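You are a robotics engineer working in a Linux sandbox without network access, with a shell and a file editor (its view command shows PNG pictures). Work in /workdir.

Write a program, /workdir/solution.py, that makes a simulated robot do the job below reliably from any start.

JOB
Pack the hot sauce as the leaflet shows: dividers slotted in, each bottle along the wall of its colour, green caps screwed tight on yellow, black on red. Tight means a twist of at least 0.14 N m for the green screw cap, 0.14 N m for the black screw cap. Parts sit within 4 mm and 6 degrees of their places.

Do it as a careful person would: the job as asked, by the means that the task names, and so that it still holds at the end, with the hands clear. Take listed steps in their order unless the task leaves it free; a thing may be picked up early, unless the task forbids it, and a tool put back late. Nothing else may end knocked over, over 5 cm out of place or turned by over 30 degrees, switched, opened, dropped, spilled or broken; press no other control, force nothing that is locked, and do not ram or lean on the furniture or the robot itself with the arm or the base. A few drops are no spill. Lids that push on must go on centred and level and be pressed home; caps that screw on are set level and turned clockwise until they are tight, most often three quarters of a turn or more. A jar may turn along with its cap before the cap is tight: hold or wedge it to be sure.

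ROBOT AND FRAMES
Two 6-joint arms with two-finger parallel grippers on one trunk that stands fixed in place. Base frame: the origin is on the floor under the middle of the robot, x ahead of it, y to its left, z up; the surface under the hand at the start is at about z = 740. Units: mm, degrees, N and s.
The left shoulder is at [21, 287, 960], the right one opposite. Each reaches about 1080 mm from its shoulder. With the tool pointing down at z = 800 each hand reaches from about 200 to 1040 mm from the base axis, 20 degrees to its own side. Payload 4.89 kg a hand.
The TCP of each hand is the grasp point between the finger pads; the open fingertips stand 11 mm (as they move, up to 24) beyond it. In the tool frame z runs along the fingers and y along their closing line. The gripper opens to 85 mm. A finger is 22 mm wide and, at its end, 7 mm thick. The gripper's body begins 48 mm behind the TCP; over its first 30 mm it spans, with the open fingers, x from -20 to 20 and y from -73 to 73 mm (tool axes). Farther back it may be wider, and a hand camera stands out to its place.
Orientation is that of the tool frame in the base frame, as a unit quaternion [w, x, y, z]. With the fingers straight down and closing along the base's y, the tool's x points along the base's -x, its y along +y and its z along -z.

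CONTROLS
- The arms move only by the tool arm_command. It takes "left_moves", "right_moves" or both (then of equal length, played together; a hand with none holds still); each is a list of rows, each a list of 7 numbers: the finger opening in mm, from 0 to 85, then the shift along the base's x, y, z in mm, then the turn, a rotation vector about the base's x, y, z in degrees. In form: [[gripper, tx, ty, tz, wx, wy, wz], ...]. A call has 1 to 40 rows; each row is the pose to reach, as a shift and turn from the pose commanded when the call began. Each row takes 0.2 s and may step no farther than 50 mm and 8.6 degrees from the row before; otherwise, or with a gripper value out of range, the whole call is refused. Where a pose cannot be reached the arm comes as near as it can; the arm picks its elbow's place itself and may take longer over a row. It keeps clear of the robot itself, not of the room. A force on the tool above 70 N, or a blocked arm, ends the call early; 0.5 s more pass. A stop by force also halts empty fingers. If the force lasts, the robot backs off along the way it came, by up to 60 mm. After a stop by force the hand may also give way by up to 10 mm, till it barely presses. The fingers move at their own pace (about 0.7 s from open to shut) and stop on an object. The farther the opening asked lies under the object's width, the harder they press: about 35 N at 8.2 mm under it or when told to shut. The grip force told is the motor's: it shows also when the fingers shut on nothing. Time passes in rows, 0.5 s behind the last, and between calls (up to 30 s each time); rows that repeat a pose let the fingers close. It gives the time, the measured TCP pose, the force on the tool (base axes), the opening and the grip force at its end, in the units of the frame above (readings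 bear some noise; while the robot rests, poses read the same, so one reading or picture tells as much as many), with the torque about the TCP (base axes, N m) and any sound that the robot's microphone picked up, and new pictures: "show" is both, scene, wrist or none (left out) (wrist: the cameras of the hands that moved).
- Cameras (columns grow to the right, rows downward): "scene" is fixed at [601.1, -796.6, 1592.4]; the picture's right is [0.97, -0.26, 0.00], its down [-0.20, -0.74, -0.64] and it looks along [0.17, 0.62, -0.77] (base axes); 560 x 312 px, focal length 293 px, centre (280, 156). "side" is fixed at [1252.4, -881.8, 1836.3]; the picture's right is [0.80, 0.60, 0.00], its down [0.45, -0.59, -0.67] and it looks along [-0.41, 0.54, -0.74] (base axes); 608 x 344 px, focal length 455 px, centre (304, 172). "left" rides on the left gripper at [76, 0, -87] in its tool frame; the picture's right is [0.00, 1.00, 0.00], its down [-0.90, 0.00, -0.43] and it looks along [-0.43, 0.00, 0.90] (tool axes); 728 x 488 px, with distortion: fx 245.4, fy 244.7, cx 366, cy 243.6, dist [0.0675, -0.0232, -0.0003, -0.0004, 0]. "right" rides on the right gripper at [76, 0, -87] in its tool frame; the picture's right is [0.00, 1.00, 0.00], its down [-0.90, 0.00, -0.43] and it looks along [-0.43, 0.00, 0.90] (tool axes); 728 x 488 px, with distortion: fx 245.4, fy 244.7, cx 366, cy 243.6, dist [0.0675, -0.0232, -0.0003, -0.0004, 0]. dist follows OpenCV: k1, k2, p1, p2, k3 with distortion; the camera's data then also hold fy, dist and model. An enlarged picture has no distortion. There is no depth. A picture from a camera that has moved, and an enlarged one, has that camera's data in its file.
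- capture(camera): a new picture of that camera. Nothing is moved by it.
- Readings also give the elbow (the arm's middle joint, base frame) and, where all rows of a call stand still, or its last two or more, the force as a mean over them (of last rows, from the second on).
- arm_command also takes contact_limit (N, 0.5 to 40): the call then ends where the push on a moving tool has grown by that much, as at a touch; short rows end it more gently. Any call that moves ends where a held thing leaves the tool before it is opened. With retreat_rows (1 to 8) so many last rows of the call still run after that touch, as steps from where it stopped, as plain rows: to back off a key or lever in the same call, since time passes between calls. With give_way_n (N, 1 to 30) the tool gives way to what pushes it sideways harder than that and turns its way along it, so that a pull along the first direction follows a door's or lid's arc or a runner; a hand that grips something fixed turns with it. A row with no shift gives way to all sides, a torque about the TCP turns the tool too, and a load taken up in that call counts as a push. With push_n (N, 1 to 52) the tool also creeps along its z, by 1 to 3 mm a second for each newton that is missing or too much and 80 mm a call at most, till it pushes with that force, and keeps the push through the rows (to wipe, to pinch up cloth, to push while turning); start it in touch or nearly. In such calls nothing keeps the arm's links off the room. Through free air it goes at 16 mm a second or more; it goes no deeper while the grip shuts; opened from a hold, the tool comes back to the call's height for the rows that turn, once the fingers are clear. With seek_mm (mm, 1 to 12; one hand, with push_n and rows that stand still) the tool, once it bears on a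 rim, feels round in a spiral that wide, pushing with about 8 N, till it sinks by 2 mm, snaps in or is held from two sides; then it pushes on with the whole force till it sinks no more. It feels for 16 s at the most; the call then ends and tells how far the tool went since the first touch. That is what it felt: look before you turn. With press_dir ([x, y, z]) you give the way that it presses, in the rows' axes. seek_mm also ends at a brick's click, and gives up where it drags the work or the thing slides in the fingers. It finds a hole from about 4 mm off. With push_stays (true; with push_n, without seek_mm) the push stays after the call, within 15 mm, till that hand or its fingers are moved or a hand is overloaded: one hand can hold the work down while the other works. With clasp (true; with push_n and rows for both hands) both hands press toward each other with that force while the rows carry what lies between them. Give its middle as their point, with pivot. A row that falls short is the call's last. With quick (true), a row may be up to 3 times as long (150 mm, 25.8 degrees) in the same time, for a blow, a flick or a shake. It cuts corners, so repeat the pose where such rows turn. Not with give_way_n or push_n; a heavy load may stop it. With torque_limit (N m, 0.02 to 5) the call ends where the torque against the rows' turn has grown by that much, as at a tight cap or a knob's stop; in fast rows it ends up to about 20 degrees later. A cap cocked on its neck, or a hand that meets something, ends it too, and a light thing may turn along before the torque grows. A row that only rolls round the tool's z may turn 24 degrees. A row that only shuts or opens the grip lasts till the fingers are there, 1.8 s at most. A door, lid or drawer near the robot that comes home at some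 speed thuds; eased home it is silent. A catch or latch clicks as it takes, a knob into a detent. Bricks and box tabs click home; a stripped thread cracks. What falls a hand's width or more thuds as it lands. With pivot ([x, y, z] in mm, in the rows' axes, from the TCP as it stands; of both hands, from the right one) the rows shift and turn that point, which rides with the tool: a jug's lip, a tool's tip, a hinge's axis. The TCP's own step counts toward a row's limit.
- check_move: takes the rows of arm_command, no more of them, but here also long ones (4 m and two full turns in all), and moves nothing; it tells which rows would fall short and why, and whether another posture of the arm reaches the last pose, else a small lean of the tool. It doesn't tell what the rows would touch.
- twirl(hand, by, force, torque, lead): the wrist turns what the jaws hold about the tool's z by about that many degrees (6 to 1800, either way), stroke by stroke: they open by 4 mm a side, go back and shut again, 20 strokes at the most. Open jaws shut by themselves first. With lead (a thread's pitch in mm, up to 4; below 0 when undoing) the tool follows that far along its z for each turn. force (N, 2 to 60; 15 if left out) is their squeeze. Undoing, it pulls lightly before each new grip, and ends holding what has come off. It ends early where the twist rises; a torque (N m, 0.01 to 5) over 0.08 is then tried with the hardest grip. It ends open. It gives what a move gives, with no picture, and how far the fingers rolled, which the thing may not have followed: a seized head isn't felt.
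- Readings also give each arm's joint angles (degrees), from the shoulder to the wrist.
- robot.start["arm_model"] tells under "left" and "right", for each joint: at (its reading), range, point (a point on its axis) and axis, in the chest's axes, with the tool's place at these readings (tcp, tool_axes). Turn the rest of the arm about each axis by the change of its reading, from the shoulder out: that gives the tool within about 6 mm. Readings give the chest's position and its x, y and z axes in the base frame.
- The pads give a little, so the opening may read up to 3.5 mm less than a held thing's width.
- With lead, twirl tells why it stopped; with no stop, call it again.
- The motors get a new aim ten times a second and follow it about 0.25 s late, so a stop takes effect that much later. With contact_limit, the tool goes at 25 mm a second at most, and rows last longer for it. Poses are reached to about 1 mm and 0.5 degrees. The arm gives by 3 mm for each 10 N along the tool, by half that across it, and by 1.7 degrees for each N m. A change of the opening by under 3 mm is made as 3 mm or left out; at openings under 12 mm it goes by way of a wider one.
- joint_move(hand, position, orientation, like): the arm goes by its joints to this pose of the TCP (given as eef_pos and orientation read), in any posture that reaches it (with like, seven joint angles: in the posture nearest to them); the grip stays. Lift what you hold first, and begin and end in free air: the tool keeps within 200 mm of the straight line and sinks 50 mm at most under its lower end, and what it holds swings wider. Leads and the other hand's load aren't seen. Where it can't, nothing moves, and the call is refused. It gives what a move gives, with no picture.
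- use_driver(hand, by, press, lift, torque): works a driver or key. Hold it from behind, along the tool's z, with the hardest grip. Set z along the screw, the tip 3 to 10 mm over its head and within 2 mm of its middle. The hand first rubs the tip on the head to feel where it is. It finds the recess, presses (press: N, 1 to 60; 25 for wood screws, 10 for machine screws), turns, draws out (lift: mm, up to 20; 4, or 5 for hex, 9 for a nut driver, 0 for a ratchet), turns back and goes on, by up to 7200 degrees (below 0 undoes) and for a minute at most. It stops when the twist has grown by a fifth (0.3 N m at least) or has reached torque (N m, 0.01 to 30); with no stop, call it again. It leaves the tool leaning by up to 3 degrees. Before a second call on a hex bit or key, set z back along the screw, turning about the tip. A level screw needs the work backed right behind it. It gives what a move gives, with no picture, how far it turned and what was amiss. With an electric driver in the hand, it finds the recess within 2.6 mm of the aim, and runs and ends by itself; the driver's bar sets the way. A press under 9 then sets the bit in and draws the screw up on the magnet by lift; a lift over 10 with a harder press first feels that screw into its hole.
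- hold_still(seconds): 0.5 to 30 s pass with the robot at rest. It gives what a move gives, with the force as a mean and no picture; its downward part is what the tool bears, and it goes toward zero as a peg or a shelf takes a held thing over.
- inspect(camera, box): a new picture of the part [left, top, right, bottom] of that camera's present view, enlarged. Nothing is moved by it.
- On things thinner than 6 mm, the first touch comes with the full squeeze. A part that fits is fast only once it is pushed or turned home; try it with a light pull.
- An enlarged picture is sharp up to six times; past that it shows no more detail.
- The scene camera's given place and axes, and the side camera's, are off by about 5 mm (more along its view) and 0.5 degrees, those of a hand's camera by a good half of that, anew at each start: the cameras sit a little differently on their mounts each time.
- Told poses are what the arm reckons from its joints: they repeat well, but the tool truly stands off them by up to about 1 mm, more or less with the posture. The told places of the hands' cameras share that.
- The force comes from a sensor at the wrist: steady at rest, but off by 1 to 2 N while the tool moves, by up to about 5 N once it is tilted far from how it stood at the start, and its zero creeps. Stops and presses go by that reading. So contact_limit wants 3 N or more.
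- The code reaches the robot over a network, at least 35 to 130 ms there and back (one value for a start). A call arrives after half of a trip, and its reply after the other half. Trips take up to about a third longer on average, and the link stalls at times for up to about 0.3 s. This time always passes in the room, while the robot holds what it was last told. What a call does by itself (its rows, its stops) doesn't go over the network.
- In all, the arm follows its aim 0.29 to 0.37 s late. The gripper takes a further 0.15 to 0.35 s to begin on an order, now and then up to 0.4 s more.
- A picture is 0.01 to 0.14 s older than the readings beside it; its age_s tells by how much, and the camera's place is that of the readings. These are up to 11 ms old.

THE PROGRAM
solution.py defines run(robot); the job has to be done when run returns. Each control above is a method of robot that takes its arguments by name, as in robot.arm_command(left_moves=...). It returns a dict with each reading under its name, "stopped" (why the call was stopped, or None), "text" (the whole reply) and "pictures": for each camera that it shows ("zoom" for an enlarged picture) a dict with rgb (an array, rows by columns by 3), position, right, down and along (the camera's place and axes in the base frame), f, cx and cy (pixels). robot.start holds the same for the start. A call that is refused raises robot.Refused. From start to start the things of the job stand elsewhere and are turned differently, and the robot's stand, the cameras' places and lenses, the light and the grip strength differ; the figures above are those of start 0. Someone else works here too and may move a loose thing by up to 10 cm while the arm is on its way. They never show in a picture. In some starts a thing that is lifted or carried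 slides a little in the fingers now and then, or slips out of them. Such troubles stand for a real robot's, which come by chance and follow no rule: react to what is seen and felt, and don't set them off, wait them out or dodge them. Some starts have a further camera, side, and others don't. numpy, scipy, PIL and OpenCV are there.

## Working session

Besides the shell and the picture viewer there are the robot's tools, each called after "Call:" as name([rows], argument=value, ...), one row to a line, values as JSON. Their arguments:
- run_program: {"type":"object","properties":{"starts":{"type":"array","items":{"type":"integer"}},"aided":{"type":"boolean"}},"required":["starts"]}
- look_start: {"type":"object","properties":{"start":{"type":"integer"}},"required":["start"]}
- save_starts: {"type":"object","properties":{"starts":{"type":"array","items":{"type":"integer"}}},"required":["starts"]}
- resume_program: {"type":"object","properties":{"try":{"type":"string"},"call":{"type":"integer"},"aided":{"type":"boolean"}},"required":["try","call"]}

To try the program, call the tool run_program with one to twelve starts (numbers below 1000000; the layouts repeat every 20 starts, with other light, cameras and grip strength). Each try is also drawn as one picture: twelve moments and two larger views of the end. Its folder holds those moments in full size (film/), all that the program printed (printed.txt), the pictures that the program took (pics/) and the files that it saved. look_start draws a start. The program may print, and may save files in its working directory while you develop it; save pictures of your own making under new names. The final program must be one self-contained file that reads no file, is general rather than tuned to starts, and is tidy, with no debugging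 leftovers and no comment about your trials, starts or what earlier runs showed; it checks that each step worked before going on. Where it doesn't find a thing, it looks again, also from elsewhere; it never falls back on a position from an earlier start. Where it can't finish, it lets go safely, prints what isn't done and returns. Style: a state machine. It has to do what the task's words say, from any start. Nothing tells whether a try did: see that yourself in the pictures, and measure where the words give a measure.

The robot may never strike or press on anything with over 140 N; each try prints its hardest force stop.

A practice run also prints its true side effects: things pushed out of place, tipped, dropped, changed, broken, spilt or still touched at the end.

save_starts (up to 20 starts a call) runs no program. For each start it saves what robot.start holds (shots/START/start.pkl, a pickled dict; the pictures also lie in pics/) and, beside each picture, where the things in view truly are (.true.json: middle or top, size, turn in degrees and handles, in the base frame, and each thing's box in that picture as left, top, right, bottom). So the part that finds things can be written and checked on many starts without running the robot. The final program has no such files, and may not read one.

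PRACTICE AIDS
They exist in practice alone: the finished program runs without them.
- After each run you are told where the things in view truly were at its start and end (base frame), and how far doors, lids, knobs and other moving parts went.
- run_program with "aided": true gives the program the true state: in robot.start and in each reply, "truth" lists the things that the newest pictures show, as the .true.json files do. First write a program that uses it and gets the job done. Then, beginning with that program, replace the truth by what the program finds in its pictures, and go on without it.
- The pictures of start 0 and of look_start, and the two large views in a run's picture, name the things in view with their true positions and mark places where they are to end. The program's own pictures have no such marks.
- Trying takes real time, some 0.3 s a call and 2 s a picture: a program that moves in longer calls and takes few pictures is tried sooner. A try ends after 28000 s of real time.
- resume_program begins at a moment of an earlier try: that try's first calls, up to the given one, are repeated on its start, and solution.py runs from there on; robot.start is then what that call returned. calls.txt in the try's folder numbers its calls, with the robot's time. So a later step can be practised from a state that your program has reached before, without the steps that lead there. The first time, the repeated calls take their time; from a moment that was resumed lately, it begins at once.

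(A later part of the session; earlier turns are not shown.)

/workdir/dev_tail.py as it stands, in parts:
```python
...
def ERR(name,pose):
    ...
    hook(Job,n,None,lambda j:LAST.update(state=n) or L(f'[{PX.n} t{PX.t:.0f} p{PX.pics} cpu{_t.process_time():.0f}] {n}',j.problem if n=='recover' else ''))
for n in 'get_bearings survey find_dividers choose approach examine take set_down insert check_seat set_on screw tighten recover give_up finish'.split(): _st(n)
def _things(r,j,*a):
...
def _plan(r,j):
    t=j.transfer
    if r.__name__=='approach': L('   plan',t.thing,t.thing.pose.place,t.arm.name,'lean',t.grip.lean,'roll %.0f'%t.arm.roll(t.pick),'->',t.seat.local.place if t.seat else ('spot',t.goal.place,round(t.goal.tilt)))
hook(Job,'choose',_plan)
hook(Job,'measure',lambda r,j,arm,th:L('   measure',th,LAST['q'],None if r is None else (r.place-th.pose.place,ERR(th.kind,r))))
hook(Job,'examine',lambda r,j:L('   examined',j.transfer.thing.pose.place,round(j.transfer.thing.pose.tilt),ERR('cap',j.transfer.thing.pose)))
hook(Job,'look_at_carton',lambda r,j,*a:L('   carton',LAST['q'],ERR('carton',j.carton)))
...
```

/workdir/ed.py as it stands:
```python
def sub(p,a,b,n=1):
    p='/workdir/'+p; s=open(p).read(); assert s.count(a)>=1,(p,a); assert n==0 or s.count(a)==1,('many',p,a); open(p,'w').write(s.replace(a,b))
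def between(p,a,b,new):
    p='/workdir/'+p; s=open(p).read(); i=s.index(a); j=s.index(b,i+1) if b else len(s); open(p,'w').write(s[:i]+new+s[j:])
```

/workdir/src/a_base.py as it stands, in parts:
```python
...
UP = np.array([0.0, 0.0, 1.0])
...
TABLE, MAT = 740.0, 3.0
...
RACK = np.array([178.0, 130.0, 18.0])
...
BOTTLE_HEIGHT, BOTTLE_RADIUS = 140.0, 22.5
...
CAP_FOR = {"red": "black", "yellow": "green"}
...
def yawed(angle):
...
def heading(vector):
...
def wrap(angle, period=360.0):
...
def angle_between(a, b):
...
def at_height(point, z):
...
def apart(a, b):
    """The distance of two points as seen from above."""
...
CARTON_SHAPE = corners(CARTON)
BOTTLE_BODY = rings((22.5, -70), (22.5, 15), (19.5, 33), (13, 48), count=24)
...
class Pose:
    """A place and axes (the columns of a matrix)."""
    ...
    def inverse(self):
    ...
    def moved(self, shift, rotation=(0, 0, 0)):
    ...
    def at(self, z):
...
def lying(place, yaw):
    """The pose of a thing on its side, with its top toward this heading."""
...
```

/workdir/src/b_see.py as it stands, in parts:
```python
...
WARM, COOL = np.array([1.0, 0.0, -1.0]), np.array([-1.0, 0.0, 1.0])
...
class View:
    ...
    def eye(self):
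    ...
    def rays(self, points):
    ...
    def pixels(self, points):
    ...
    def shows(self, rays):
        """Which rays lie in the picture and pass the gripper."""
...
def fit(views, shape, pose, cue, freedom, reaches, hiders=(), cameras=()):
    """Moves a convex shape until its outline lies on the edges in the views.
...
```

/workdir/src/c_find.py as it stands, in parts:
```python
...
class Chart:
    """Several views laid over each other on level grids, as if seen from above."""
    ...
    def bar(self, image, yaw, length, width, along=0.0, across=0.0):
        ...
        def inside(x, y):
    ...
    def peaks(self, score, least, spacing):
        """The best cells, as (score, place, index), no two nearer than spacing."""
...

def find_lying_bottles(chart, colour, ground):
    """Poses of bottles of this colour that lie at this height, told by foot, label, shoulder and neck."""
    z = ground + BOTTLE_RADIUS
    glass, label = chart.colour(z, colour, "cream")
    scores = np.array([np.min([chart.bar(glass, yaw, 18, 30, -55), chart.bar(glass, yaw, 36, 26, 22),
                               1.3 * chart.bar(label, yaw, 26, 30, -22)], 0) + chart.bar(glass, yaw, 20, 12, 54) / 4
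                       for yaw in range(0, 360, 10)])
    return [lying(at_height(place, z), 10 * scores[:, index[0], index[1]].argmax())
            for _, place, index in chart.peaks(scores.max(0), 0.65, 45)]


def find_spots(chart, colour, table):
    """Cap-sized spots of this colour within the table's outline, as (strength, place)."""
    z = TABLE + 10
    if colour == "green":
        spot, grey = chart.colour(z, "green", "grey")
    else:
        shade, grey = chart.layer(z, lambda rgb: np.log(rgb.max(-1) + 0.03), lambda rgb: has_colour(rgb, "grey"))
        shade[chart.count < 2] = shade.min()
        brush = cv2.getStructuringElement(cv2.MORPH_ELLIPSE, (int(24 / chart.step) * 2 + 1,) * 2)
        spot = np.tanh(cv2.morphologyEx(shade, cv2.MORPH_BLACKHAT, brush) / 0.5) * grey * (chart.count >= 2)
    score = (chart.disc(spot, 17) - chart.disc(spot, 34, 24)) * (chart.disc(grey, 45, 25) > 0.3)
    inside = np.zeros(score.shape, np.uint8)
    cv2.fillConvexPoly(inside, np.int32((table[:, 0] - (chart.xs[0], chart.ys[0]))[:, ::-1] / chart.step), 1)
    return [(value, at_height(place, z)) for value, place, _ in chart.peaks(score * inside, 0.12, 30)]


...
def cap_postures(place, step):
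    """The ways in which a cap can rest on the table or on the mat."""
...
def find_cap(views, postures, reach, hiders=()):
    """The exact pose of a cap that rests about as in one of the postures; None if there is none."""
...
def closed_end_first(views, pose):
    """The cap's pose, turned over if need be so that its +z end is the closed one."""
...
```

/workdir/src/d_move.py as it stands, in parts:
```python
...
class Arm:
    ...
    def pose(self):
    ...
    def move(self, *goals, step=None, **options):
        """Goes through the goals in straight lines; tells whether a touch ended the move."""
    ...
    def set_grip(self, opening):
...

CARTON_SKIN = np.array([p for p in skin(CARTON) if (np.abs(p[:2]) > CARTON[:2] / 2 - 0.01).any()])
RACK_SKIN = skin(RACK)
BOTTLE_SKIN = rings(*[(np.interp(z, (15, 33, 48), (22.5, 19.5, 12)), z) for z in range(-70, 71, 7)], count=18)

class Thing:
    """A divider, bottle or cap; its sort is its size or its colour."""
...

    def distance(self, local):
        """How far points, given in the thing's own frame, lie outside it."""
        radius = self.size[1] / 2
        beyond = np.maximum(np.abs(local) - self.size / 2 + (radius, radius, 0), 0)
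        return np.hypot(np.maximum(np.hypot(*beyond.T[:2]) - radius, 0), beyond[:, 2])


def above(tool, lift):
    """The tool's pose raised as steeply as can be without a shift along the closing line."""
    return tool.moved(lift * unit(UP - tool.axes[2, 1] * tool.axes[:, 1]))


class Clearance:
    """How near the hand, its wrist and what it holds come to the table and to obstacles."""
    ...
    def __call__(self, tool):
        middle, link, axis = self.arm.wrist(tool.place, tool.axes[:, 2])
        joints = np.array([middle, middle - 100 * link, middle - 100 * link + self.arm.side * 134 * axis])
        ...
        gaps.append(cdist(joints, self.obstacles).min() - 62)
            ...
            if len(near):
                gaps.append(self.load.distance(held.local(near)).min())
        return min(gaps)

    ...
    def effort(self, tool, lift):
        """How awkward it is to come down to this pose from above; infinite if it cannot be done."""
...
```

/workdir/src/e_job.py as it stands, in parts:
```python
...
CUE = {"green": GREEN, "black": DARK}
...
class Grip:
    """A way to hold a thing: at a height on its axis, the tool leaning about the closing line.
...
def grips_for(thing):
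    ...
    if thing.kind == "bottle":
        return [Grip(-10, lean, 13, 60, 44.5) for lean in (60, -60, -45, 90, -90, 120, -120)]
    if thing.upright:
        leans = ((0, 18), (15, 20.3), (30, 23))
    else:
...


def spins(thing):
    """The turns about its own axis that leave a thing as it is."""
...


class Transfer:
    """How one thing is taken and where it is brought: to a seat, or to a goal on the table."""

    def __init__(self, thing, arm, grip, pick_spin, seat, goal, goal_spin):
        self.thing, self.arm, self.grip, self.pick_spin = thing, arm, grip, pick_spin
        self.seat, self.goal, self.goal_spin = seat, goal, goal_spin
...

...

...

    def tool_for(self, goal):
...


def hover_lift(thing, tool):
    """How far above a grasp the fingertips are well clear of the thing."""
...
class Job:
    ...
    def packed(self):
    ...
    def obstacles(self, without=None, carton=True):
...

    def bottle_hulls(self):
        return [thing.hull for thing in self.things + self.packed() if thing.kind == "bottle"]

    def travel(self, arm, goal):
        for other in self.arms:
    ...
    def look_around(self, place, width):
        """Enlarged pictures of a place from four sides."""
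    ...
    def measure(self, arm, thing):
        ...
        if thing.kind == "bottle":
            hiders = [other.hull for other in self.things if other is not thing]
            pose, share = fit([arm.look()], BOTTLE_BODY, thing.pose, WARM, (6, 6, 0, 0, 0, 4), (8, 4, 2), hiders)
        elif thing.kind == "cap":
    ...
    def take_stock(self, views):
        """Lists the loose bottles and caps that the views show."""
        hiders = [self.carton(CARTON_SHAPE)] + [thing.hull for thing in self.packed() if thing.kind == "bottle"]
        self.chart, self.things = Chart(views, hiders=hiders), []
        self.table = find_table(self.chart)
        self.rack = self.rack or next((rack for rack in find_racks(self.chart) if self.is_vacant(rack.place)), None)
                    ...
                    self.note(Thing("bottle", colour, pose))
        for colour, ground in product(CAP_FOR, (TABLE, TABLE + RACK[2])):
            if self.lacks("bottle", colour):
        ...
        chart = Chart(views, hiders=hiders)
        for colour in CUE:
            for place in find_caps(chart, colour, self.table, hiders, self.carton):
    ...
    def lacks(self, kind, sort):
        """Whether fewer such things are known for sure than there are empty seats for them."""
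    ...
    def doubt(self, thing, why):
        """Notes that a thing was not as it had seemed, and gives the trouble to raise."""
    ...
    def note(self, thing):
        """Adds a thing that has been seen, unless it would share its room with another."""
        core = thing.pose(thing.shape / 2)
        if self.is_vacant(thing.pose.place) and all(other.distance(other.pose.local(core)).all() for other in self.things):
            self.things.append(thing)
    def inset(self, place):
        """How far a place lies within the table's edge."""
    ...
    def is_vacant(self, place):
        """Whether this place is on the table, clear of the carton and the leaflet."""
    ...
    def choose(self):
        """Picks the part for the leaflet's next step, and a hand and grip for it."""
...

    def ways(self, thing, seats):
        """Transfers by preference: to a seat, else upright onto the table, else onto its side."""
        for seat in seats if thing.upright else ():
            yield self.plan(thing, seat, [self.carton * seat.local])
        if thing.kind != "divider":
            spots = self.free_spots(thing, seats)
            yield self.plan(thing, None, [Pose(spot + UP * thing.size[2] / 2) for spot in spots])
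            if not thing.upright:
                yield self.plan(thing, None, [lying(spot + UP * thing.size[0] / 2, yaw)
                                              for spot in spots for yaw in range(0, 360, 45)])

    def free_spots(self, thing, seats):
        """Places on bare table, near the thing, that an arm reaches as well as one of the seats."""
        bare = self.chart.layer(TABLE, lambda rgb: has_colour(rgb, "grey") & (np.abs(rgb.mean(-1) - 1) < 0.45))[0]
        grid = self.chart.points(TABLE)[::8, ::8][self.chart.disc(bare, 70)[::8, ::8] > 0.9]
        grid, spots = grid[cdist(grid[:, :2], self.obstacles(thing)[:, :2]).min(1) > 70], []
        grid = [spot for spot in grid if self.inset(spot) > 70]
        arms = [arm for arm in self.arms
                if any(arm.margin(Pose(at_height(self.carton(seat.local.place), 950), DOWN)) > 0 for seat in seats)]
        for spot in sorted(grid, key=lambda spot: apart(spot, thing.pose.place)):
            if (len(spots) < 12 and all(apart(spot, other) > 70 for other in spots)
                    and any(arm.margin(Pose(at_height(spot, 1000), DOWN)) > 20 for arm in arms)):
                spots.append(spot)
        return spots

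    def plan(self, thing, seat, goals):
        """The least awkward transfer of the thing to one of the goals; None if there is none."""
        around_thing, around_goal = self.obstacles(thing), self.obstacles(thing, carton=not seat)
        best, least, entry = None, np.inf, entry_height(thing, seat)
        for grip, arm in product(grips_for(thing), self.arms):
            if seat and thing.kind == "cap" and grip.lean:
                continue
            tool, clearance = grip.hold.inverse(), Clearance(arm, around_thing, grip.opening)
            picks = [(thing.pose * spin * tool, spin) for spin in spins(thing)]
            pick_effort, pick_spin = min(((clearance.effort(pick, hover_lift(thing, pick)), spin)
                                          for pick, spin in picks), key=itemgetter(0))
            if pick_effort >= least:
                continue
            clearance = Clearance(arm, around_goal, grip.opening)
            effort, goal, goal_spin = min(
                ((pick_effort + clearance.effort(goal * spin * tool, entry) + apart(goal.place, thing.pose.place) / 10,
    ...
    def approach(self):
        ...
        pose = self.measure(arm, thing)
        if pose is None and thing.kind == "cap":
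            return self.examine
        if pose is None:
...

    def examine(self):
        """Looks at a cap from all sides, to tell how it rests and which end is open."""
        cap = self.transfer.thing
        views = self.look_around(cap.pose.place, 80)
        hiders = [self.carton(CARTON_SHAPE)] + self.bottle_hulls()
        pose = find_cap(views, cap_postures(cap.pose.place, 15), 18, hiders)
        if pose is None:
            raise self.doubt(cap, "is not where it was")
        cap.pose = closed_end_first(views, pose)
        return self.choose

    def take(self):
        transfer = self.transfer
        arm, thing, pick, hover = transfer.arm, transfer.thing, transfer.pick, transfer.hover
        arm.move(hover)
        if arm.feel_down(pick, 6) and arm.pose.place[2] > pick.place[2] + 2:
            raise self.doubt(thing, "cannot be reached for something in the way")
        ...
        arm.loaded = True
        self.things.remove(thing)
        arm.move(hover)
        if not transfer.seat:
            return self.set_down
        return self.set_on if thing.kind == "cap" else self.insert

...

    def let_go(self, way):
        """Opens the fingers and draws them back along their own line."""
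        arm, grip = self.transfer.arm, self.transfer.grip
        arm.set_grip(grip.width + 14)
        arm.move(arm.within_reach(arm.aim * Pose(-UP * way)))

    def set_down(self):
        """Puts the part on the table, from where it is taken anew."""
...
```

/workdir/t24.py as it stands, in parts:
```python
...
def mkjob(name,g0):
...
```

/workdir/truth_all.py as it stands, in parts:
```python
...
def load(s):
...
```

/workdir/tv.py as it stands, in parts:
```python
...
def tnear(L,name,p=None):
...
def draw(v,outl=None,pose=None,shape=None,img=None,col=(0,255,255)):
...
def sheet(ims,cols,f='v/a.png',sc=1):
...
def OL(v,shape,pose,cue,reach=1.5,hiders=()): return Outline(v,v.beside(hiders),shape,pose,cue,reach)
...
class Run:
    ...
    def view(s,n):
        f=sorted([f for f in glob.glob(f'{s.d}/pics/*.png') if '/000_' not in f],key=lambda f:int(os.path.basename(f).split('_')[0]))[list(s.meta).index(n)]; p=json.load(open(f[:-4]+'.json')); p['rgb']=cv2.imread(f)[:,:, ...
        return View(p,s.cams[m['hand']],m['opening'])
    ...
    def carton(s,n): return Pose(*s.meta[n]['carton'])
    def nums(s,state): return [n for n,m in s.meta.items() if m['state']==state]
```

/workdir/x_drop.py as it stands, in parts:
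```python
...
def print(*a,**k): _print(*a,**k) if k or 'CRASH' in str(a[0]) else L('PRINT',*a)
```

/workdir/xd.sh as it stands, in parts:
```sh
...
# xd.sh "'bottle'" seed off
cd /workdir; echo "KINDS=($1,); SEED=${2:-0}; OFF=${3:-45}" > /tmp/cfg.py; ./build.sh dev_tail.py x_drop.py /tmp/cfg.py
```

Call:
run_program(starts=[25,29,38,8], aided=true)

```text
start 25: the program ran to its end; ended at 802 s after 440 calls; force stops 0; side effects: none; picture: runs/027_start25/film.png
truly, at the start (base frame, mm): sauce carton middle [637.0, -64.0, 777.0], turned 157.0 degrees; long divider middle [757.0, 200.0, 776.0], turned -90.0 degrees; short divider middle [715.0, 200.0, 776.0], turned -90.0 degrees; short divider middle [673.0, 200.0, 776.0], turned -90.0 degrees; yellow sauce bottle middle [753.0, -325.0, 810.0], turned 146.0 degrees; yellow sauce bottle middle [852.0, -460.0, 810.0], turned 8.0 degrees; yellow sauce bottle middle [472.0, -28.0, 810.0], turned -15.0 degrees; red sauce bottle middle [491.0, -513.0, 810.0], turned -69.0 degrees; red sauce bottle middle [654.0, -311.0, 810.0], turned -5.0 degrees; red sauce bottle middle [679.0, -476.0, 810.0], turned -25.0 degrees; green screw cap middle [796.0, 73.0, 748.0], turned 172.0 degrees; green screw cap middle [677.0, -390.0, 748.0], turned 113.0 degrees; green screw cap middle [471.0, 131.0, 748.0], turned -40.0 degrees; black screw cap middle [594.0, 275.0, 748.0], turned -124.0 degrees; black screw cap middle [539.0, -272.0, 748.0], turned -156.0 degrees; black screw cap middle [573.0, 95.0, 748.0], turned -80.0 degrees
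truly, at the end (base frame, mm): sauce carton middle [637.0, -64.0, 777.0], turned 157.0 degrees; long divider middle [637.0, -64.0, 779.0], turned -23.0 degrees; short divider middle [614.0, -54.0, 779.0], turned -113.0 degrees; short divider middle [661.0, -75.0, 779.0], turned -114.0 degrees; yellow sauce bottle middle [600.0, -20.0, 817.0], turned 168.0 degrees; yellow sauce bottle middle [915.0, -497.0, 763.0], turned 50.0 degrees; yellow sauce bottle middle [489.0, 114.0, 763.0], turned 122.0 degrees; red sauce bottle middle [628.0, -88.0, 817.0], turned -17.0 degrees; red sauce bottle middle [580.0, -67.0, 817.0], turned 3.0 degrees; red sauce bottle middle [675.0, -108.0, 817.0], turned 30.0 degrees; green screw cap middle [796.0, 73.0, 748.0], turned 172.0 degrees; green screw cap middle [677.0, -390.0, 748.0], turned 113.0 degrees; green screw cap middle [461.0, 148.0, 748.0], turned -39.0 degrees; black screw cap middle [594.0, 275.0, 748.0], turned -124.0 degrees; black screw cap middle [539.0, -272.0, 748.0], turned -156.0 degrees; black screw cap middle [524.0, 172.0, 748.0], turned -67.0 degrees

start 29: the program ran to its end; ended at 523 s after 280 calls; force stops 0; side effects: none; picture: runs/027_start29/film.png
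truly, at the start (base frame, mm): sauce carton middle [584.0, -37.0, 777.0], turned -91.0 degrees; long divider middle [707.0, 300.0, 776.0], turned -90.0 degrees; short divider middle [665.0, 300.0, 776.0], turned -90.0 degrees; short divider middle [623.0, 300.0, 776.0], turned -90.0 degrees; yellow sauce bottle middle [551.0, -294.0, 810.0], turned 19.0 degrees; yellow sauce bottle middle [640.0, -310.0, 810.0], turned 26.0 degrees; yellow sauce bottle middle [746.0, -195.0, 810.0], turned -67.0 degrees; red sauce bottle middle [720.0, -2.0, 810.0], turned 77.0 degrees; red sauce bottle middle [591.0, -204.0, 810.0], turned 14.0 degrees; red sauce bottle middle [664.0, -392.0, 810.0], turned 176.0 degrees; green screw cap middle [558.0, 323.0, 748.0], turned -31.0 degrees; green screw cap middle [659.0, -525.0, 748.0], turned -168.0 degrees; green screw cap middle [404.0, 45.0, 748.0], turned 55.0 degrees; black screw cap middle [533.0, 405.0, 748.0], turned -54.0 degrees; black screw cap middle [433.0, -234.0, 748.0], turned 131.0 degrees; black screw cap middle [434.0, -46.0, 748.0], turned -3.0 degrees
truly, at the end (base frame, mm): sauce carton middle [584.0, -37.0, 777.0], turned -91.0 degrees; long divider middle [584.0, -37.0, 779.0], turned 89.0 degrees; short divider middle [584.0, -12.0, 779.0], turned 179.0 degrees; short divider middle [583.0, -62.0, 779.0], turned 179.0 degrees; yellow sauce bottle middle [551.0, -294.0, 810.0], turned 19.0 degrees; yellow sauce bottle middle [640.0, -310.0, 810.0], turned 26.0 degrees; yellow sauce bottle middle [746.0, -195.0, 810.0], turned -67.0 degrees; red sauce bottle middle [754.0, 81.0, 762.0], turned 171.0 degrees; red sauce bottle middle [611.0, 13.0, 817.0], turned 29.0 degrees; red sauce bottle middle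 [610.0, -38.0, 817.0], turned 168.0 degrees; green screw cap middle [558.0, 323.0, 748.0], turned -31.0 degrees; green screw cap middle [659.0, -525.0, 748.0], turned -168.0 degrees; green screw cap middle [404.0, 45.0, 748.0], turned 55.0 degrees; black screw cap middle [533.0, 405.0, 748.0], turned -54.0 degrees; black screw cap middle [433.0, -234.0, 748.0], turned 131.0 degrees; black screw cap middle [434.0, -46.0, 748.0], turned -3.0 degrees

start 38: the program ran to its end; ended at 567 s after 317 calls; force stops 0; side effects: none; picture: runs/027_start38/film.png
truly, at the start (base frame, mm): sauce carton middle [630.0, -23.0, 777.0], turned 56.0 degrees; long divider middle [707.0, 300.0, 776.0], turned -90.0 degrees; short divider middle [665.0, 300.0, 776.0], turned -90.0 degrees; short divider middle [623.0, 300.0, 776.0], turned -90.0 degrees; yellow sauce bottle middle [625.0, -208.0, 810.0], turned -93.0 degrees; yellow sauce bottle middle [433.0, -88.0, 810.0], turned -157.0 degrees; yellow sauce bottle middle [565.0, -329.0, 810.0], turned 8.0 degrees; red sauce bottle middle [537.0, -207.0, 810.0], turned 66.0 degrees; red sauce bottle middle [421.0, 36.0, 810.0], turned -124.0 degrees; red sauce bottle middle [649.0, -446.0, 810.0], turned -11.0 degrees; green screw cap middle [436.0, 131.0, 748.0], turned -84.0 degrees; green screw cap middle [744.0, -262.0, 748.0], turned 89.0 degrees; green screw cap middle [574.0, 202.0, 748.0], turned -69.0 degrees; black screw cap middle [501.0, 213.0, 748.0], turned 121.0 degrees; black screw cap middle [408.0, -260.0, 748.0], turned 92.0 degrees; black screw cap middle [693.0, 164.0, 748.0], turned 37.0 degrees
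truly, at the end (base frame, mm): sauce carton middle [630.0, -22.0, 777.0], turned 56.0 degrees; long divider middle [630.0, -22.0, 779.0], turned -124.0 degrees; short divider middle [644.0, -1.0, 779.0], turned 146.0 degrees; short divider middle [616.0, -43.0, 779.0], turned 147.0 degrees; yellow sauce bottle middle [625.0, -209.0, 810.0], turned -94.0 degrees; yellow sauce bottle middle [433.0, -88.0, 810.0], turned -157.0 degrees; yellow sauce bottle middle [565.0, -329.0, 810.0], turned 8.0 degrees; red sauce bottle middle [612.0, -159.0, 762.0], turned 123.0 degrees; red sauce bottle middle [637.0, 35.0, 817.0], turned -112.0 degrees; red sauce bottle middle [608.0, -6.0, 817.0], turned 64.0 degrees; green screw cap middle [436.0, 131.0, 748.0], turned -84.0 degrees; green screw cap middle [744.0, -262.0, 748.0], turned 89.0 degrees; green screw cap middle [574.0, 202.0, 748.0], turned -69.0 degrees; black screw cap middle [501.0, 213.0, 748.0], turned 121.0 degrees; black screw cap middle [408.0, -260.0, 748.0], turned 92.0 degrees; black screw cap middle [693.0, 164.0, 748.0], turned 37.0 degrees

start 8: the program ran to its end; ended at 503 s after 272 calls; force stops 0; side effects: none; picture: runs/027_start8/film.png
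truly, at the start (base frame, mm): sauce carton middle [687.0, -175.0, 777.0], turned -40.0 degrees; long divider middle [807.0, 250.0, 776.0], turned -90.0 degrees; short divider middle [765.0, 250.0, 776.0], turned -90.0 degrees; short divider middle [723.0, 250.0, 776.0], turned -90.0 degrees; yellow sauce bottle middle [515.0, -422.0, 810.0], turned -16.0 degrees; yellow sauce bottle middle [778.0, -405.0, 810.0], turned -180.0 degrees; yellow sauce bottle middle [770.0, -511.0, 810.0], turned 27.0 degrees; red sauce bottle middle [522.0, -292.0, 810.0], turned 69.0 degrees; red sauce bottle middle [536.0, -8.0, 810.0], turned 152.0 degrees; red sauce bottle middle [970.0, -451.0, 810.0], turned 152.0 degrees; green screw cap middle [656.0, 175.0, 748.0], turned -107.0 degrees; green screw cap middle [737.0, -347.0, 748.0], turned -79.0 degrees; green screw cap middle [576.0, 117.0, 748.0], turned 127.0 degrees; black screw cap middle [510.0, 215.0, 748.0], turned -125.0 degrees; black screw cap middle [523.0, -91.0, 748.0], turned -5.0 degrees; black screw cap middle [632.0, 116.0, 748.0], turned 93.0 degrees
truly, at the end (base frame, mm): sauce carton middle [690.0, -181.0, 777.0], turned -36.0 degrees; long divider middle [690.0, -181.0, 779.0], turned -36.0 degrees; short divider middle [669.0, -166.0, 779.0], turned 54.0 degrees; short divider middle [710.0, -196.0, 779.0], turned 54.0 degrees; yellow sauce bottle middle [515.0, -422.0, 810.0], turned -16.0 degrees; yellow sauce bottle middle [778.0, -405.0, 810.0], turned -180.0 degrees; yellow sauce bottle middle [770.0, -511.0, 810.0], turned 27.0 degrees; red sauce bottle middle [744.0, -190.0, 817.0], turned 77.0 degrees; red sauce bottle middle [505.0, -115.0, 762.0], turned 24.0 degrees; red sauce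 bottle middle [664.0, -132.0, 817.0], turned 175.0 degrees; green screw cap middle [656.0, 175.0, 748.0], turned -107.0 degrees; green screw cap middle [737.0, -347.0, 748.0], turned -79.0 degrees; green screw cap middle [576.0, 117.0, 748.0], turned 127.0 degrees; black screw cap middle [510.0, 215.0, 748.0], turned -125.0 degrees; black screw cap middle [466.0, -117.0, 748.0], turned -3.0 degrees; black screw cap middle [632.0, 116.0, 748.0], turned 93.0 degrees
```

```bash
cd /workdir && python3 sd.py 027
```

```text
027_start25 
  red at [ 621 -200  988] -> [([588, -321, 763], 90)] spot0/60 
  red at [ 670 -402  988] -> [([689, -554, 763], 90)] spot0/-45 
  red at [ 619 -502  987] -> [([524, -575, 763], 90)] spot0/60 
  yellow at [ 473  -28 1003] -> [([489, 114, 763], 90)] 
  yellow at [ 830 -389  988] -> [([915, -497, 763], 90)] spot0/60 #349: yellow bottle is not where it was; spot0/60 #372: yellow bottle is not where it was; spot0/60 #395: yellow bottle is not where it was; spot0/60 #418: yellow bottle is not where it was; 
  left 8
027_start29 
  red at [702 -17 988] -> [([754, 81, 762], 90)] 
  red at [ 705 -369  988] -> [([590, -446, 763], 90)] spot0/60 #204:no red bottle is within reach; #224:no red bottle is within reach; #242:no red bottle is within reach; #260:no red bottle is within reach; 
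  left 10
027_start38 #71:he part slipped out of the fingers; 
  red at [ 556 -163  988] -> [([612, -159, 762], 90)] 
  red at [ 661 -425 1003] -> [([738, -470, 763], 90)] spot0/-60 #241:no red bottle is within reach; #261:no red bottle is within reach; #279:no red bottle is within reach; #297:no red bottle is within reach; 
  left 10
027_start8 
  red at [ 522 -292  987] -> [([523, -292, 810], 0)] 
  red at [535  -7 987] -> [([505, -115, 762], 90)] #196:no red bottle is within reach; #216:no red bottle is within reach; #234:no red bottle is within reach; #252:no red bottle is within reach; 
  left 10
```

```bash
cd /workdir && cat t24.py | head -40; grep -A8 "^\[34[0-9] .*approach" runs/027_start25/log.txt | head -5 | cut -c1-200
```

```text
from tv import *
exec(src('d_move.py','e_job.py'))
import pickle
def mkjob(name,g0):
    R=Run(name); s=int(name.split('start')[1])%20
    class Rb: start=pickle.load(open(f'shots/{s}/start.pkl','rb'))
    j=Job(Rb); ns=R.nums('survey'); g=[n for n in ns if n>=g0][:8]; V=[R.view(n) for n in g]; j.carton=R.carton(g[0])
    T=[t for n in g for t in R.meta[n]['truth']]
    for se in j.seats: se.filled=any(se.kind in t['name'] and np.linalg.norm(j.carton(se.local.place)-t['centre'])<8 for t in T)
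    j.board=find_board([R.view(n) for n in R.nums('get_bearings')[:8]]); j.take_stock(V); return j
if __name__=='__main__':
  for name,g0 in (('021_start5',173),('021_start8',177),('022_start13',179),('022_start17',249),('022_start18',220)):
    j=mkjob(name,g0); th=[t for t in j.things if not t.upright]; j.things=[t for t in j.things if t.kind=='cap' or str(t)!=str(th[0])]+th
    t0=time.time()
    try: j.choose(); t=j.transfer; print(name,len(th),t.thing.pose.place.round(),t.arm.name,t.grip.lean,'bank %.2f'%t.pick.axes[2,1],'gap %.0f'%Clearance(t.arm,j.obstacles(t.thing),60)(t.pick),t.goal.place.round(),round(t.goal.tilt),'%.1fs'%(time.time()-t0))
    except Trouble as e: print(name,len(th),e,'%.1fs'%(time.time()-t0))
[346 t616 p94 cpu70] approach 
   pic 349 right [ 897. -482.  826.]
   measure yellow bottle 0.49 None
[349 t630 p95 cpu70] recover the yellow bottle is not where it was
PRINT Trouble: the yellow bottle is not where it was
```

```bash
cd /workdir && cat > t32.py <<'E'
from t24 import *
CASES=[('027_start29',243),('027_start38',280),('027_start8',235),('027_start25',396)]
def plot(j,c,extra=(),sc=1.2,half=200):
    im=np.full((int(2*half*sc),)*2+(3,),255,np.uint8)
    px=lambda p:np.int32(np.c_[half-(p[:,1]-c[1]),half-(p[:,0]-c[0])]*sc)
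    for p,z in zip(px(j.obstacles()),j.obstacles()[:,2]): cv2.circle(im,tuple(p),1,(int(np.clip(255-(z-740)*2,0,255)),120,int(np.clip((z-740)*2,0,255))),-1)
    cv2.polylines(im,[px(j.table[:,0])],True,(0,0,0))
    for e in extra: cv2.polylines(im,[cv2.convexHull(px(e))],True,(0,160,0))
    return im
if __name__=='__main__':
  ims=[]
  for name,g0 in CASES:
    j=mkjob(name,g0); th=[t for t in j.things if not t.upright]; print(name,[(str(t),t.pose.place.round(),round(t.pose.tilt),round(heading(t.pose.axes[:,2]))) for t in th])
    pickle.dump((j.things,j.carton,j.board,j.rack,j.table,[s.filled for s in j.seats]),open(f'v/{name}.pkl','wb'))
    t=[t for t in th if t.sort=='red' or '25' in name][0]; ims.append(plot(j,t.pose.place))
    for g in grips_for(t):
        o=[]
        for arm in j.arms:
            c=Clearance(arm,j.obstacles(t),g.opening); P=[t.pose*s*g.hold.inverse() for s in spins(t)]; P=[p for p in P if angle_between(p.axes[:,2],-UP)<62]
            o.append('%.0f/%.0f'%(max([c(p) for p in P],default=-9),min([c.effort(p,hover_lift(t,p)) for p in P],default=0)))
        print(g.lean,*o,end=' | ')
    print()
  R=Run('027_start25'); v=R.view(349); ims.append(cv2.resize(draw(v,None,t.pose,BOTTLE_BODY),(480,322)))
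  sheet(ims,3)
E
python3 t32.py
```

```text
027_start29 [('red bottle', array([754.,  83., 765.]), 93, 81)]
60 0/inf 0/inf | -60 0/inf 0/inf | -45 0/inf 0/inf | 90 0/inf 0/inf | -90 0/inf 0/inf | 120 0/inf 0/inf | -120 0/inf 0/inf | 
027_start38 []Traceback (most recent call last):
  File "/workdir/t32.py", line 15, in <module>
    t=[t for t in th if t.sort=='red' or '25' in name][0]; ims.append(plot(j,t.pose.place))
      ~~~~~~~~~~~~~~~~~~~~~~~~~~~~~~~~~~~~~~~~~~~~~~~~^^^
IndexError: list index out of range
```

View /workdir/v/a.png

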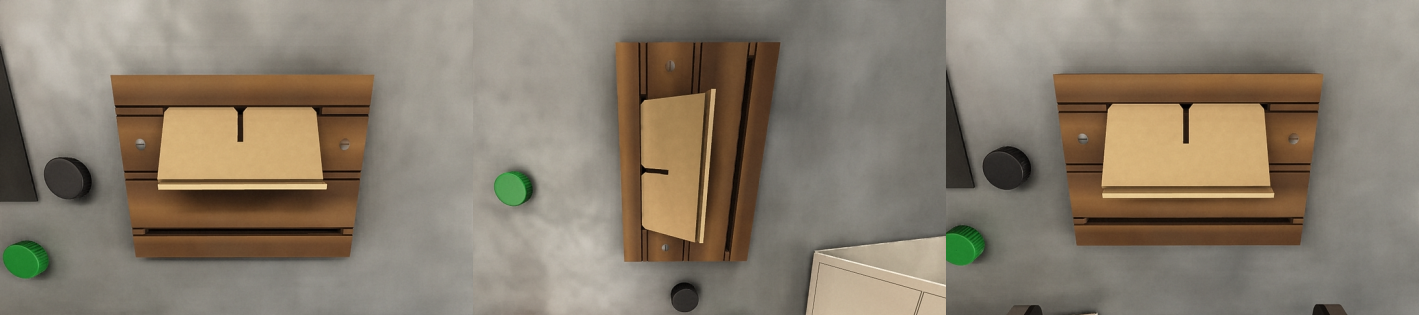

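```bash
cd /workdir && python3 - <<'E'
from ed import *
between('t32.py',"    t=[t for t in th if t.sort","  R=Run('027_start25')","""    c=np.array({'9':(754,81,762),'38':(612,-159,762),'t8':(505,-115,762),'25':(915,-497,762)}[name[-1] if name[-1]=='9' else name[-2:]])
    V=sorted(j.chart.views,key=lambda v:apart(v.eye.place,c)+1000*(not v.shows(v.rays(c))))
    for v in V[:2]:
        p=np.clip(v.pixels(c).astype(int),(90,70),(638,418)); ims.append(cv2.resize(v.raw[p[1]-70:p[1]+70,p[0]-90:p[0]+90,::-1],(360,280),interpolation=cv2.INTER_CUBIC))
    ims.append(cv2.resize(plot(j,c),(280,280)))
    if th: t=th[0] if '25' not in name else min(th,key=lambda t:apart(t.pose.place,c))
""")
sub('t32.py',"ims.append(cv2.resize(draw(v,None,t.pose,BOTTLE_BODY),(480,322)))","ims[-1]=cv2.resize(draw(v,None,t.pose,BOTTLE_BODY)[100:400,170:560],(360,280))")
E
python3 t32.py
```

```text
027_start29 [('red bottle', array([754.,  83., 765.]), 93, 81)]
027_start38 []
027_start8 [('red bottle', array([ 504., -117.,  764.]), 89, -68)]
027_start25 [('yellow bottle', array([491., 118., 762.]), 90, 32)]
```

View /workdir/v/a.png

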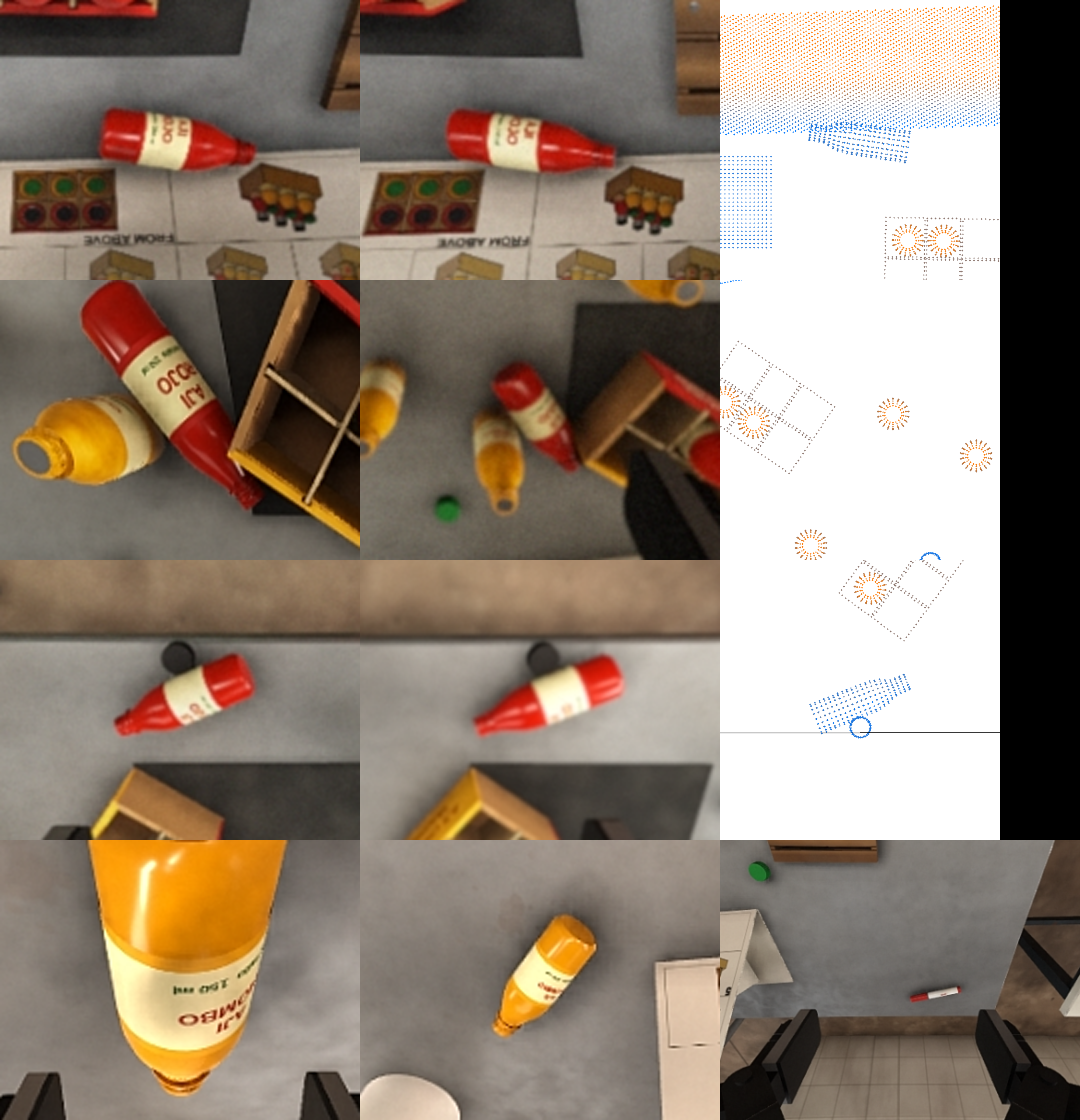

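```bash
cd /workdir && python3 - <<'E'
from ed import *
sub('tv.py',"if '/000_' not in f]","if '/000_' not in f and '_scene' not in f]")
E
cat > t33.py <<'E'
from t24 import *
R=Run('027_start25'); ims=[]
for n in (349,):
    v=R.view(n); t=tnear(R.meta[n]['truth'],'yellow',np.array((915,-497,762))); P=lying(t['centre'],t['yaw']-90); print(t['yaw'])
    j=mkjob('027_start25',n-22); th=min(j.things,key=lambda q:apart(q.pose.place,P.place)); print(th.pose.place,th.pose.tilt,heading(th.pose.axes[:,2]))
    p,s=fit([v],BOTTLE_BODY,th.pose,WARM,(6,6,0,0,0,4),(8,4,2)); print(p.place,s)
    ims.append(draw(v,OL(v,BOTTLE_BODY,p,WARM,2),p,BOTTLE_BODY))
sheet(ims,1)
E
python3 t33.py; python3 t32.py > /dev/null; python3 t33.py >/dev/null
```

```text
50.0
[ 894.7  -480.77  762.5 ] 91.11642423012722 140.83577187495843
[ 896.2  -480.51  762.5 ] 0.487012987012987
```

View /workdir/v/a.png

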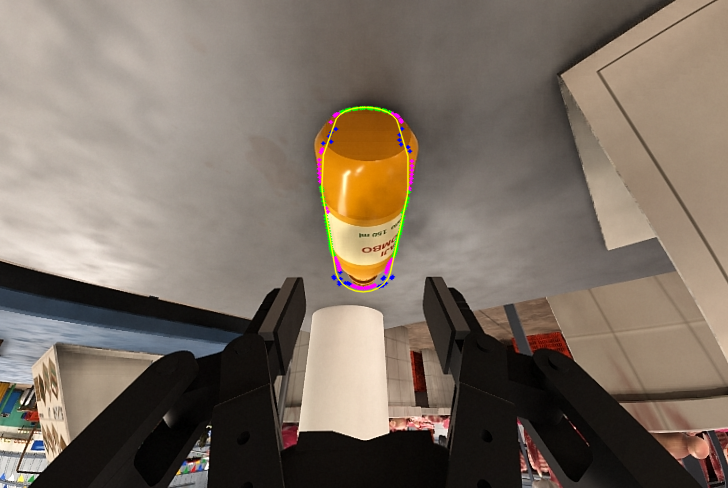

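```bash
cd /workdir && cat > e1.py <<'E'
from ed import *
A='src/a_base.py'; C='src/c_find.py'; J='src/e_job.py'; D='src/d_move.py'
between(C,'def find_lying_bottles(','def find_spots(','''def find_lying_bottles(chart, colour, hiders):
    """Poses of bottles of this colour that lie on the table or on the rack, best first.

    Along such a bottle follow each other: no glass, the foot, the label, the shoulder and the neck.
    """
    found = []
    for z in TABLE + BOTTLE_RADIUS + np.array([0, RACK[2]]):
        glass, label = chart.colour(z, colour, "cream")
        scores = np.array([np.min([chart.bar(glass, yaw, 18, 30, -55), chart.bar(glass, yaw, 34, 26, 26),
                                   1.3 * chart.bar(label, yaw, 26, 30, -17)], 0)
                           + (chart.bar(glass, yaw, 20, 12, 56) - chart.bar(glass, yaw, 20, 12, -86)) / 3
                           for yaw in range(0, 360, 10)])
        for _, place, index in chart.peaks(scores.max(0), 0.55, 45):
            start = lying(at_height(place, z), 10 * scores[:, index[0], index[1]].argmax())
            pose, share = fit(chart.views, BOTTLE_BODY, start, WARM, (10, 10, 3, 3, 3, 10), (14, 8, 4, 2), hiders)
            if share > 0.5:
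                found.append((share, pose.at(max(pose.place[2], TABLE + BOTTLE_RADIUS))))
    return [pose for _, pose in sorted(found, key=itemgetter(0), reverse=True)]


''')
between(J,'        for colour, ground in product(CAP_FOR','        for colour in CUE:','''        hiders = self.hiders()
        chart = Chart(views, hiders=hiders)
        for colour in CAP_FOR:
            for pose in find_lying_bottles(chart, colour, hiders) if self.lacks("bottle", colour) else ():
                if self.lacks("bottle", colour):
                    self.note(Thing("bottle", colour, pose))
        hiders = self.hiders()
        chart = Chart(views, hiders=hiders)
''')
sub(J,'''    def travel(self, arm, goal):''','''    def hiders(self, without=None):
        """The large things, which may stand between a camera and what it looks for."""
        return [self.carton(CARTON_SHAPE), *self.bottle_hulls(without), *([] if self.board is None else [self.board])]

    def travel(self, arm, goal):''')
sub(J,'''    def bottle_hulls(self):
        return [thing.hull for thing in self.things + self.packed() if thing.kind == "bottle"]''','''    def bottle_hulls(self, without=None):
        return [thing.hull for thing in self.things + self.packed() if thing.kind == "bottle" and thing is not without]''')
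sub(J,'''        hiders = [self.carton(CARTON_SHAPE)] + [thing.hull for thing in self.packed() if thing.kind == "bottle"]
        self.chart, self.things = Chart(views, hiders=hiders), []
''','''        self.things = []
        hiders = [self.carton(CARTON_SHAPE), *self.bottle_hulls()]
        self.chart = Chart(views, hiders=hiders)
''')
sub(J,'''            hiders = [other.hull for other in self.things if other is not thing]
''','''            hiders = [self.carton(CARTON_SHAPE)] + [other.hull for other in self.things if other is not thing]
''')
sub(J,'''        if pose is None and thing.kind == "cap":
''','''        if pose is None and (thing.kind == "cap" or not thing.upright):
''')
between(J,'    def examine(self)','    def take(self)','''    def examine(self):
        """Looks at a cap or a fallen part from all sides, to tell how it rests."""
        thing = self.transfer.thing
        place, hiders = thing.pose.place, self.hiders(thing)
        views = self.look_around(place, thing.size.max() + 50)
        if thing.kind == "cap":
            pose = find_cap(views, cap_postures(place, 15), 18, hiders)
            poses = [closed_end_first(views, pose)] if pose else []
        else:
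            poses = find_lying_bottles(Chart(views, place, (130, 130), hiders=hiders), thing.sort, hiders)
        if not poses:
            raise self.doubt(thing, "is not where it was")
        thing.pose = poses[0]
        return self.choose

''')
sub(J,'''        return [Grip(-10, lean, 13, 60, 44.5) for lean in (60, -60, -45, 90, -90, 120, -120)]
''','''        return [Grip(height, lean, 13, 60, 44.5) for height in (-12, 4, -32)
                for lean in (60, -60, -45, 90, -90, 120, -120)]
''')
sub(J,'''def spins(thing):''','''END_GRIPS = [Grip(height, lean, 13, opening, width) for height, opening, width in ((66, 32, 21.8), (-54, 56, 44.5))
             for lean in (90, -90, 60, -60, 120, -120)]


def spins(thing):''')
sub(J,'''    """How one thing is taken and where it is brought: to a seat, or to a goal on the table."""''','''    """How one thing is taken and where it is brought: to a seat, or to a goal on the table.

    A bottle that is held by one of its ends is dragged there; all else is carried.
    """''')
between(J,'    def ways(self','    def free_spots(','''    def ways(self, thing, seats):
        """Transfers by preference: to a seat, upright onto the table, onto its side, or making room."""
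        for seat in seats if thing.upright else ():
            yield self.plan(thing, seat, [self.carton * seat.local])
        if thing.kind != "divider":
            yield self.plan_standing(thing, seats)
        if thing.kind != "divider" and not thing.upright:
            yield self.plan(thing, None, [lying(spot + UP * thing.size[0] / 2, yaw)
                                          for spot in self.free_spots(thing, seats) for yaw in range(0, 360, 45)])
        if thing.kind == "bottle" and not thing.upright:
            yield self.plan_drag(thing)
        for other in self.things:
            if other is not thing and other.kind != "divider" and thing.gap(other.pose(other.skin)) < 40:
                yield self.plan_standing(other, seats)

    def plan_standing(self, thing, seats):
        return self.plan(thing, None, [Pose(spot + UP * thing.size[2] / 2) for spot in self.free_spots(thing, seats)])

    def plan_drag(self, bottle):
        """A pull along the table that brings a hemmed-in bottle into the open; None if there is none."""
        obstacles, path = self.obstacles(bottle), np.linspace(0.1, 1, 7)

        def room(shift):
            return min(bottle.gap(obstacles - shift), self.inset(bottle.pose.place + shift) - 60, 60)

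        now = room(np.zeros(3))
        shifts = [way * yawed(angle)[:, 0] for way in (30, 60, 100) for angle in range(0, 360, 20)]
        shifts = [shift for shift in shifts
                  if room(shift) > now + 10 and all(room(shift * t) > min(now, 3) - 2 for t in path)]
        options = []
        for grip, arm in product(END_GRIPS, self.arms):
            clearance = Clearance(arm, obstacles, grip.opening)
            for spin in spins(bottle):
                pick = bottle.pose * spin * grip.hold.inverse()
                if (effort := clearance.effort(pick, hover_lift(bottle, pick))) < np.inf:
                    options.append((effort, clearance, pick, (bottle, arm, grip, spin, None), spin))
        shifts.sort(key=lambda shift: np.linalg.norm(shift) / 10 - room(shift))
        for shift, (_, clearance, pick, how, spin) in product(shifts, sorted(options, key=itemgetter(0))[:8]):
            if all(clearance.effort(pick.moved(shift * t), 60) < np.inf for t in path):
                return Transfer(*how, bottle.pose.moved(shift), spin)
        return None

''')
sub(J,'''        self.things.remove(thing)
        arm.move(hover)
''','''        self.things.remove(thing)
        if transfer.grip in END_GRIPS:
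            return self.drag
        arm.move(hover)
''')
sub(J,'''    def set_down(self):''','''    def drag(self):
        """Draws a lying bottle along the table, as far as it goes freely."""
        transfer = self.transfer
        arm, thing = transfer.arm, transfer.thing
        arm.move(transfer.tool_for(transfer.goal).at(arm.aim.place[2] + 1), step=5, contact_limit=8)
        thing.pose = Pose(at_height(arm.pose(transfer.hold.place), thing.pose.place[2]), thing.pose.axes)
        self.let_go(60, transfer.grip.opening)
        self.things.append(thing)
        return self.choose

    def set_down(self):''')
sub(J,'''    def let_go(self, way):''','''    def let_go(self, way, opening=None):''')
sub(J,'arm.set_grip(grip.width + 14)','arm.set_grip(opening or grip.width + 14)')
sub(J,'''        core = thing.pose(thing.shape / 2)
        if self.is_vacant(thing.pose.place) and all(other.distance(other.pose.local(core)).all() for other in self.things):''','''        core = thing.pose(thing.shape / 2)
        if self.is_vacant(thing.pose.place) and all(other.gap(core) > 0 for other in self.things):''')
between(D,'    def distance(self, local)','def above(','''    def gap(self, points, pose=None):
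        """How far the nearest of the points lies outside the thing; below zero if it lies inside."""
        local, radius = (pose or self.pose).local(points), self.size[1] / 2
        beyond = np.abs(local) - self.size / 2 + (radius, radius, 0)
        across, along = np.hypot(*np.maximum(beyond[:, :2], 0).T), beyond[:, 2]
        across -= bottle_radius(local[:, 2]) if self.kind == "bottle" else radius
        return (np.hypot(np.maximum(across, 0), np.maximum(along, 0)) + np.minimum(np.maximum(across, along), 0)).min()


''')
sub(D,'self.load.distance(held.local(near)).min()','self.load.gap(near, held)')
sub(D,'''CARTON_SKIN =''','''def bottle_radius(z):
    return np.interp(z, (15, 33, 48), (BOTTLE_RADIUS, 19.5, 12))


CARTON_SKIN =''')
sub(D,'(np.interp(z, (15, 33, 48), (22.5, 19.5, 12)), z)','(bottle_radius(z), z)')
sub('dev_tail.py','examine take set_down','examine take drag set_down')
sub('dev_tail.py',"ERR('cap',j.transfer.thing.pose)","ERR(j.transfer.thing.kind,j.transfer.thing.pose)")
sub('dev_tail.py',"('spot',t.goal.place,round(t.goal.tilt))","('spot',t.goal.place,round(t.goal.tilt)+1000*(t.grip in END_GRIPS))")
E
python3 e1.py; cat > t34.py <<'E'
from t24 import *
for name,g0 in (('021_start5',173),('021_start8',177),('022_start13',179),('022_start17',249),('022_start18',220),('027_start29',243),('027_start38',280),('027_start38',242),('027_start8',235),('027_start25',396),('027_start25',330)):
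    t0=time.time(); j=mkjob(name,g0); t1=time.time(); R=Run(name); T={tuple(t['centre']):t for n in [n for n in R.nums('survey') if n>=g0][:8] for t in R.meta[n]['truth'] if 'bottle' in t['name'] and t['tilt']>20}.values()
    th=[t for t in j.things if not t.upright]
    print(name[2:],len(T),[ '%.0f/%.0f'%(apart(t.pose.place,(q:=tnear(T,'bottle',t.pose.place))['centre']),wrap(heading(t.pose.axes[:,2])-q['yaw']-90,180)) for t in th],end=' ')
    if not th: print(); continue
    j.things=[t for t in j.things if t.kind=='cap' or str(t)!=str(th[0])]+th
    try: j.choose(); t=j.transfer; print(t.thing,t.arm.name,t.grip.lean,'h%.0f'%t.grip.hold.inverse()(UP*13)[2],'bank %.2f'%t.pick.axes[2,1],'gap %.0f'%Clearance(t.arm,j.obstacles(t.thing),t.grip.opening)(t.pick),(t.goal.place-t.thing.pose.place).round(),round(t.goal.tilt),'%.0f+%.0fs'%(t1-t0,time.time()-t1))
    except Trouble as e: print(e,'%.1fs'%(time.time()-t1))
E
python3 t34.py
```

```text
1_start5 1 ['1/-0'] yellow bottle right -45 h-32 bank 0.00 gap 15 [-89. -87.  48.] 0 11+3s
1_start8 1 ['4/-0'] red bottle right 60 h-12 bank -0.00 gap 22 [-225.    6.   48.] 0 11+3s
2_start13 1 ['1/-1'] red bottle right -90 h-12 bank 0.00 gap 29 [-106.   18.    0.] 90 11+3s
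2_start17 1 ['4/-0'] yellow bottle right -45 h-12 bank -0.00 gap 22 [ 75. -32.  48.] 0 11+3s
2_start18 1 ['3/0'] yellow bottle right -45 h4 bank -0.00 gap 22 [93.  8. 47.] 0 10+5s
7_start29 1 [] 
7_start38 1 ['1/1'] red bottle right -120 h-54 bank 0.00 gap 3 [-94. -34.   0.] 90 11+2s
7_start38 1 ['1/0'] red bottle right -120 h-54 bank 0.00 gap 4 [-94. -34.   0.] 90 10+2s
7_start8 1 ['2/-0'] red bottle left -90 h-54 bank -0.00 gap 11 [50. 87.  0.] 90 10+2s
7_start25 2 ['2/0', '25/1'] yellow bottle left 60 h-32 bank -0.26 gap 6 [ -1. 136.  48.] 0 10+1s
7_start25 2 ['2/0', '24/2'] yellow bottle left 60 h-32 bank -0.26 gap 6 [ -1. 136.  48.] 0 10+1s
```

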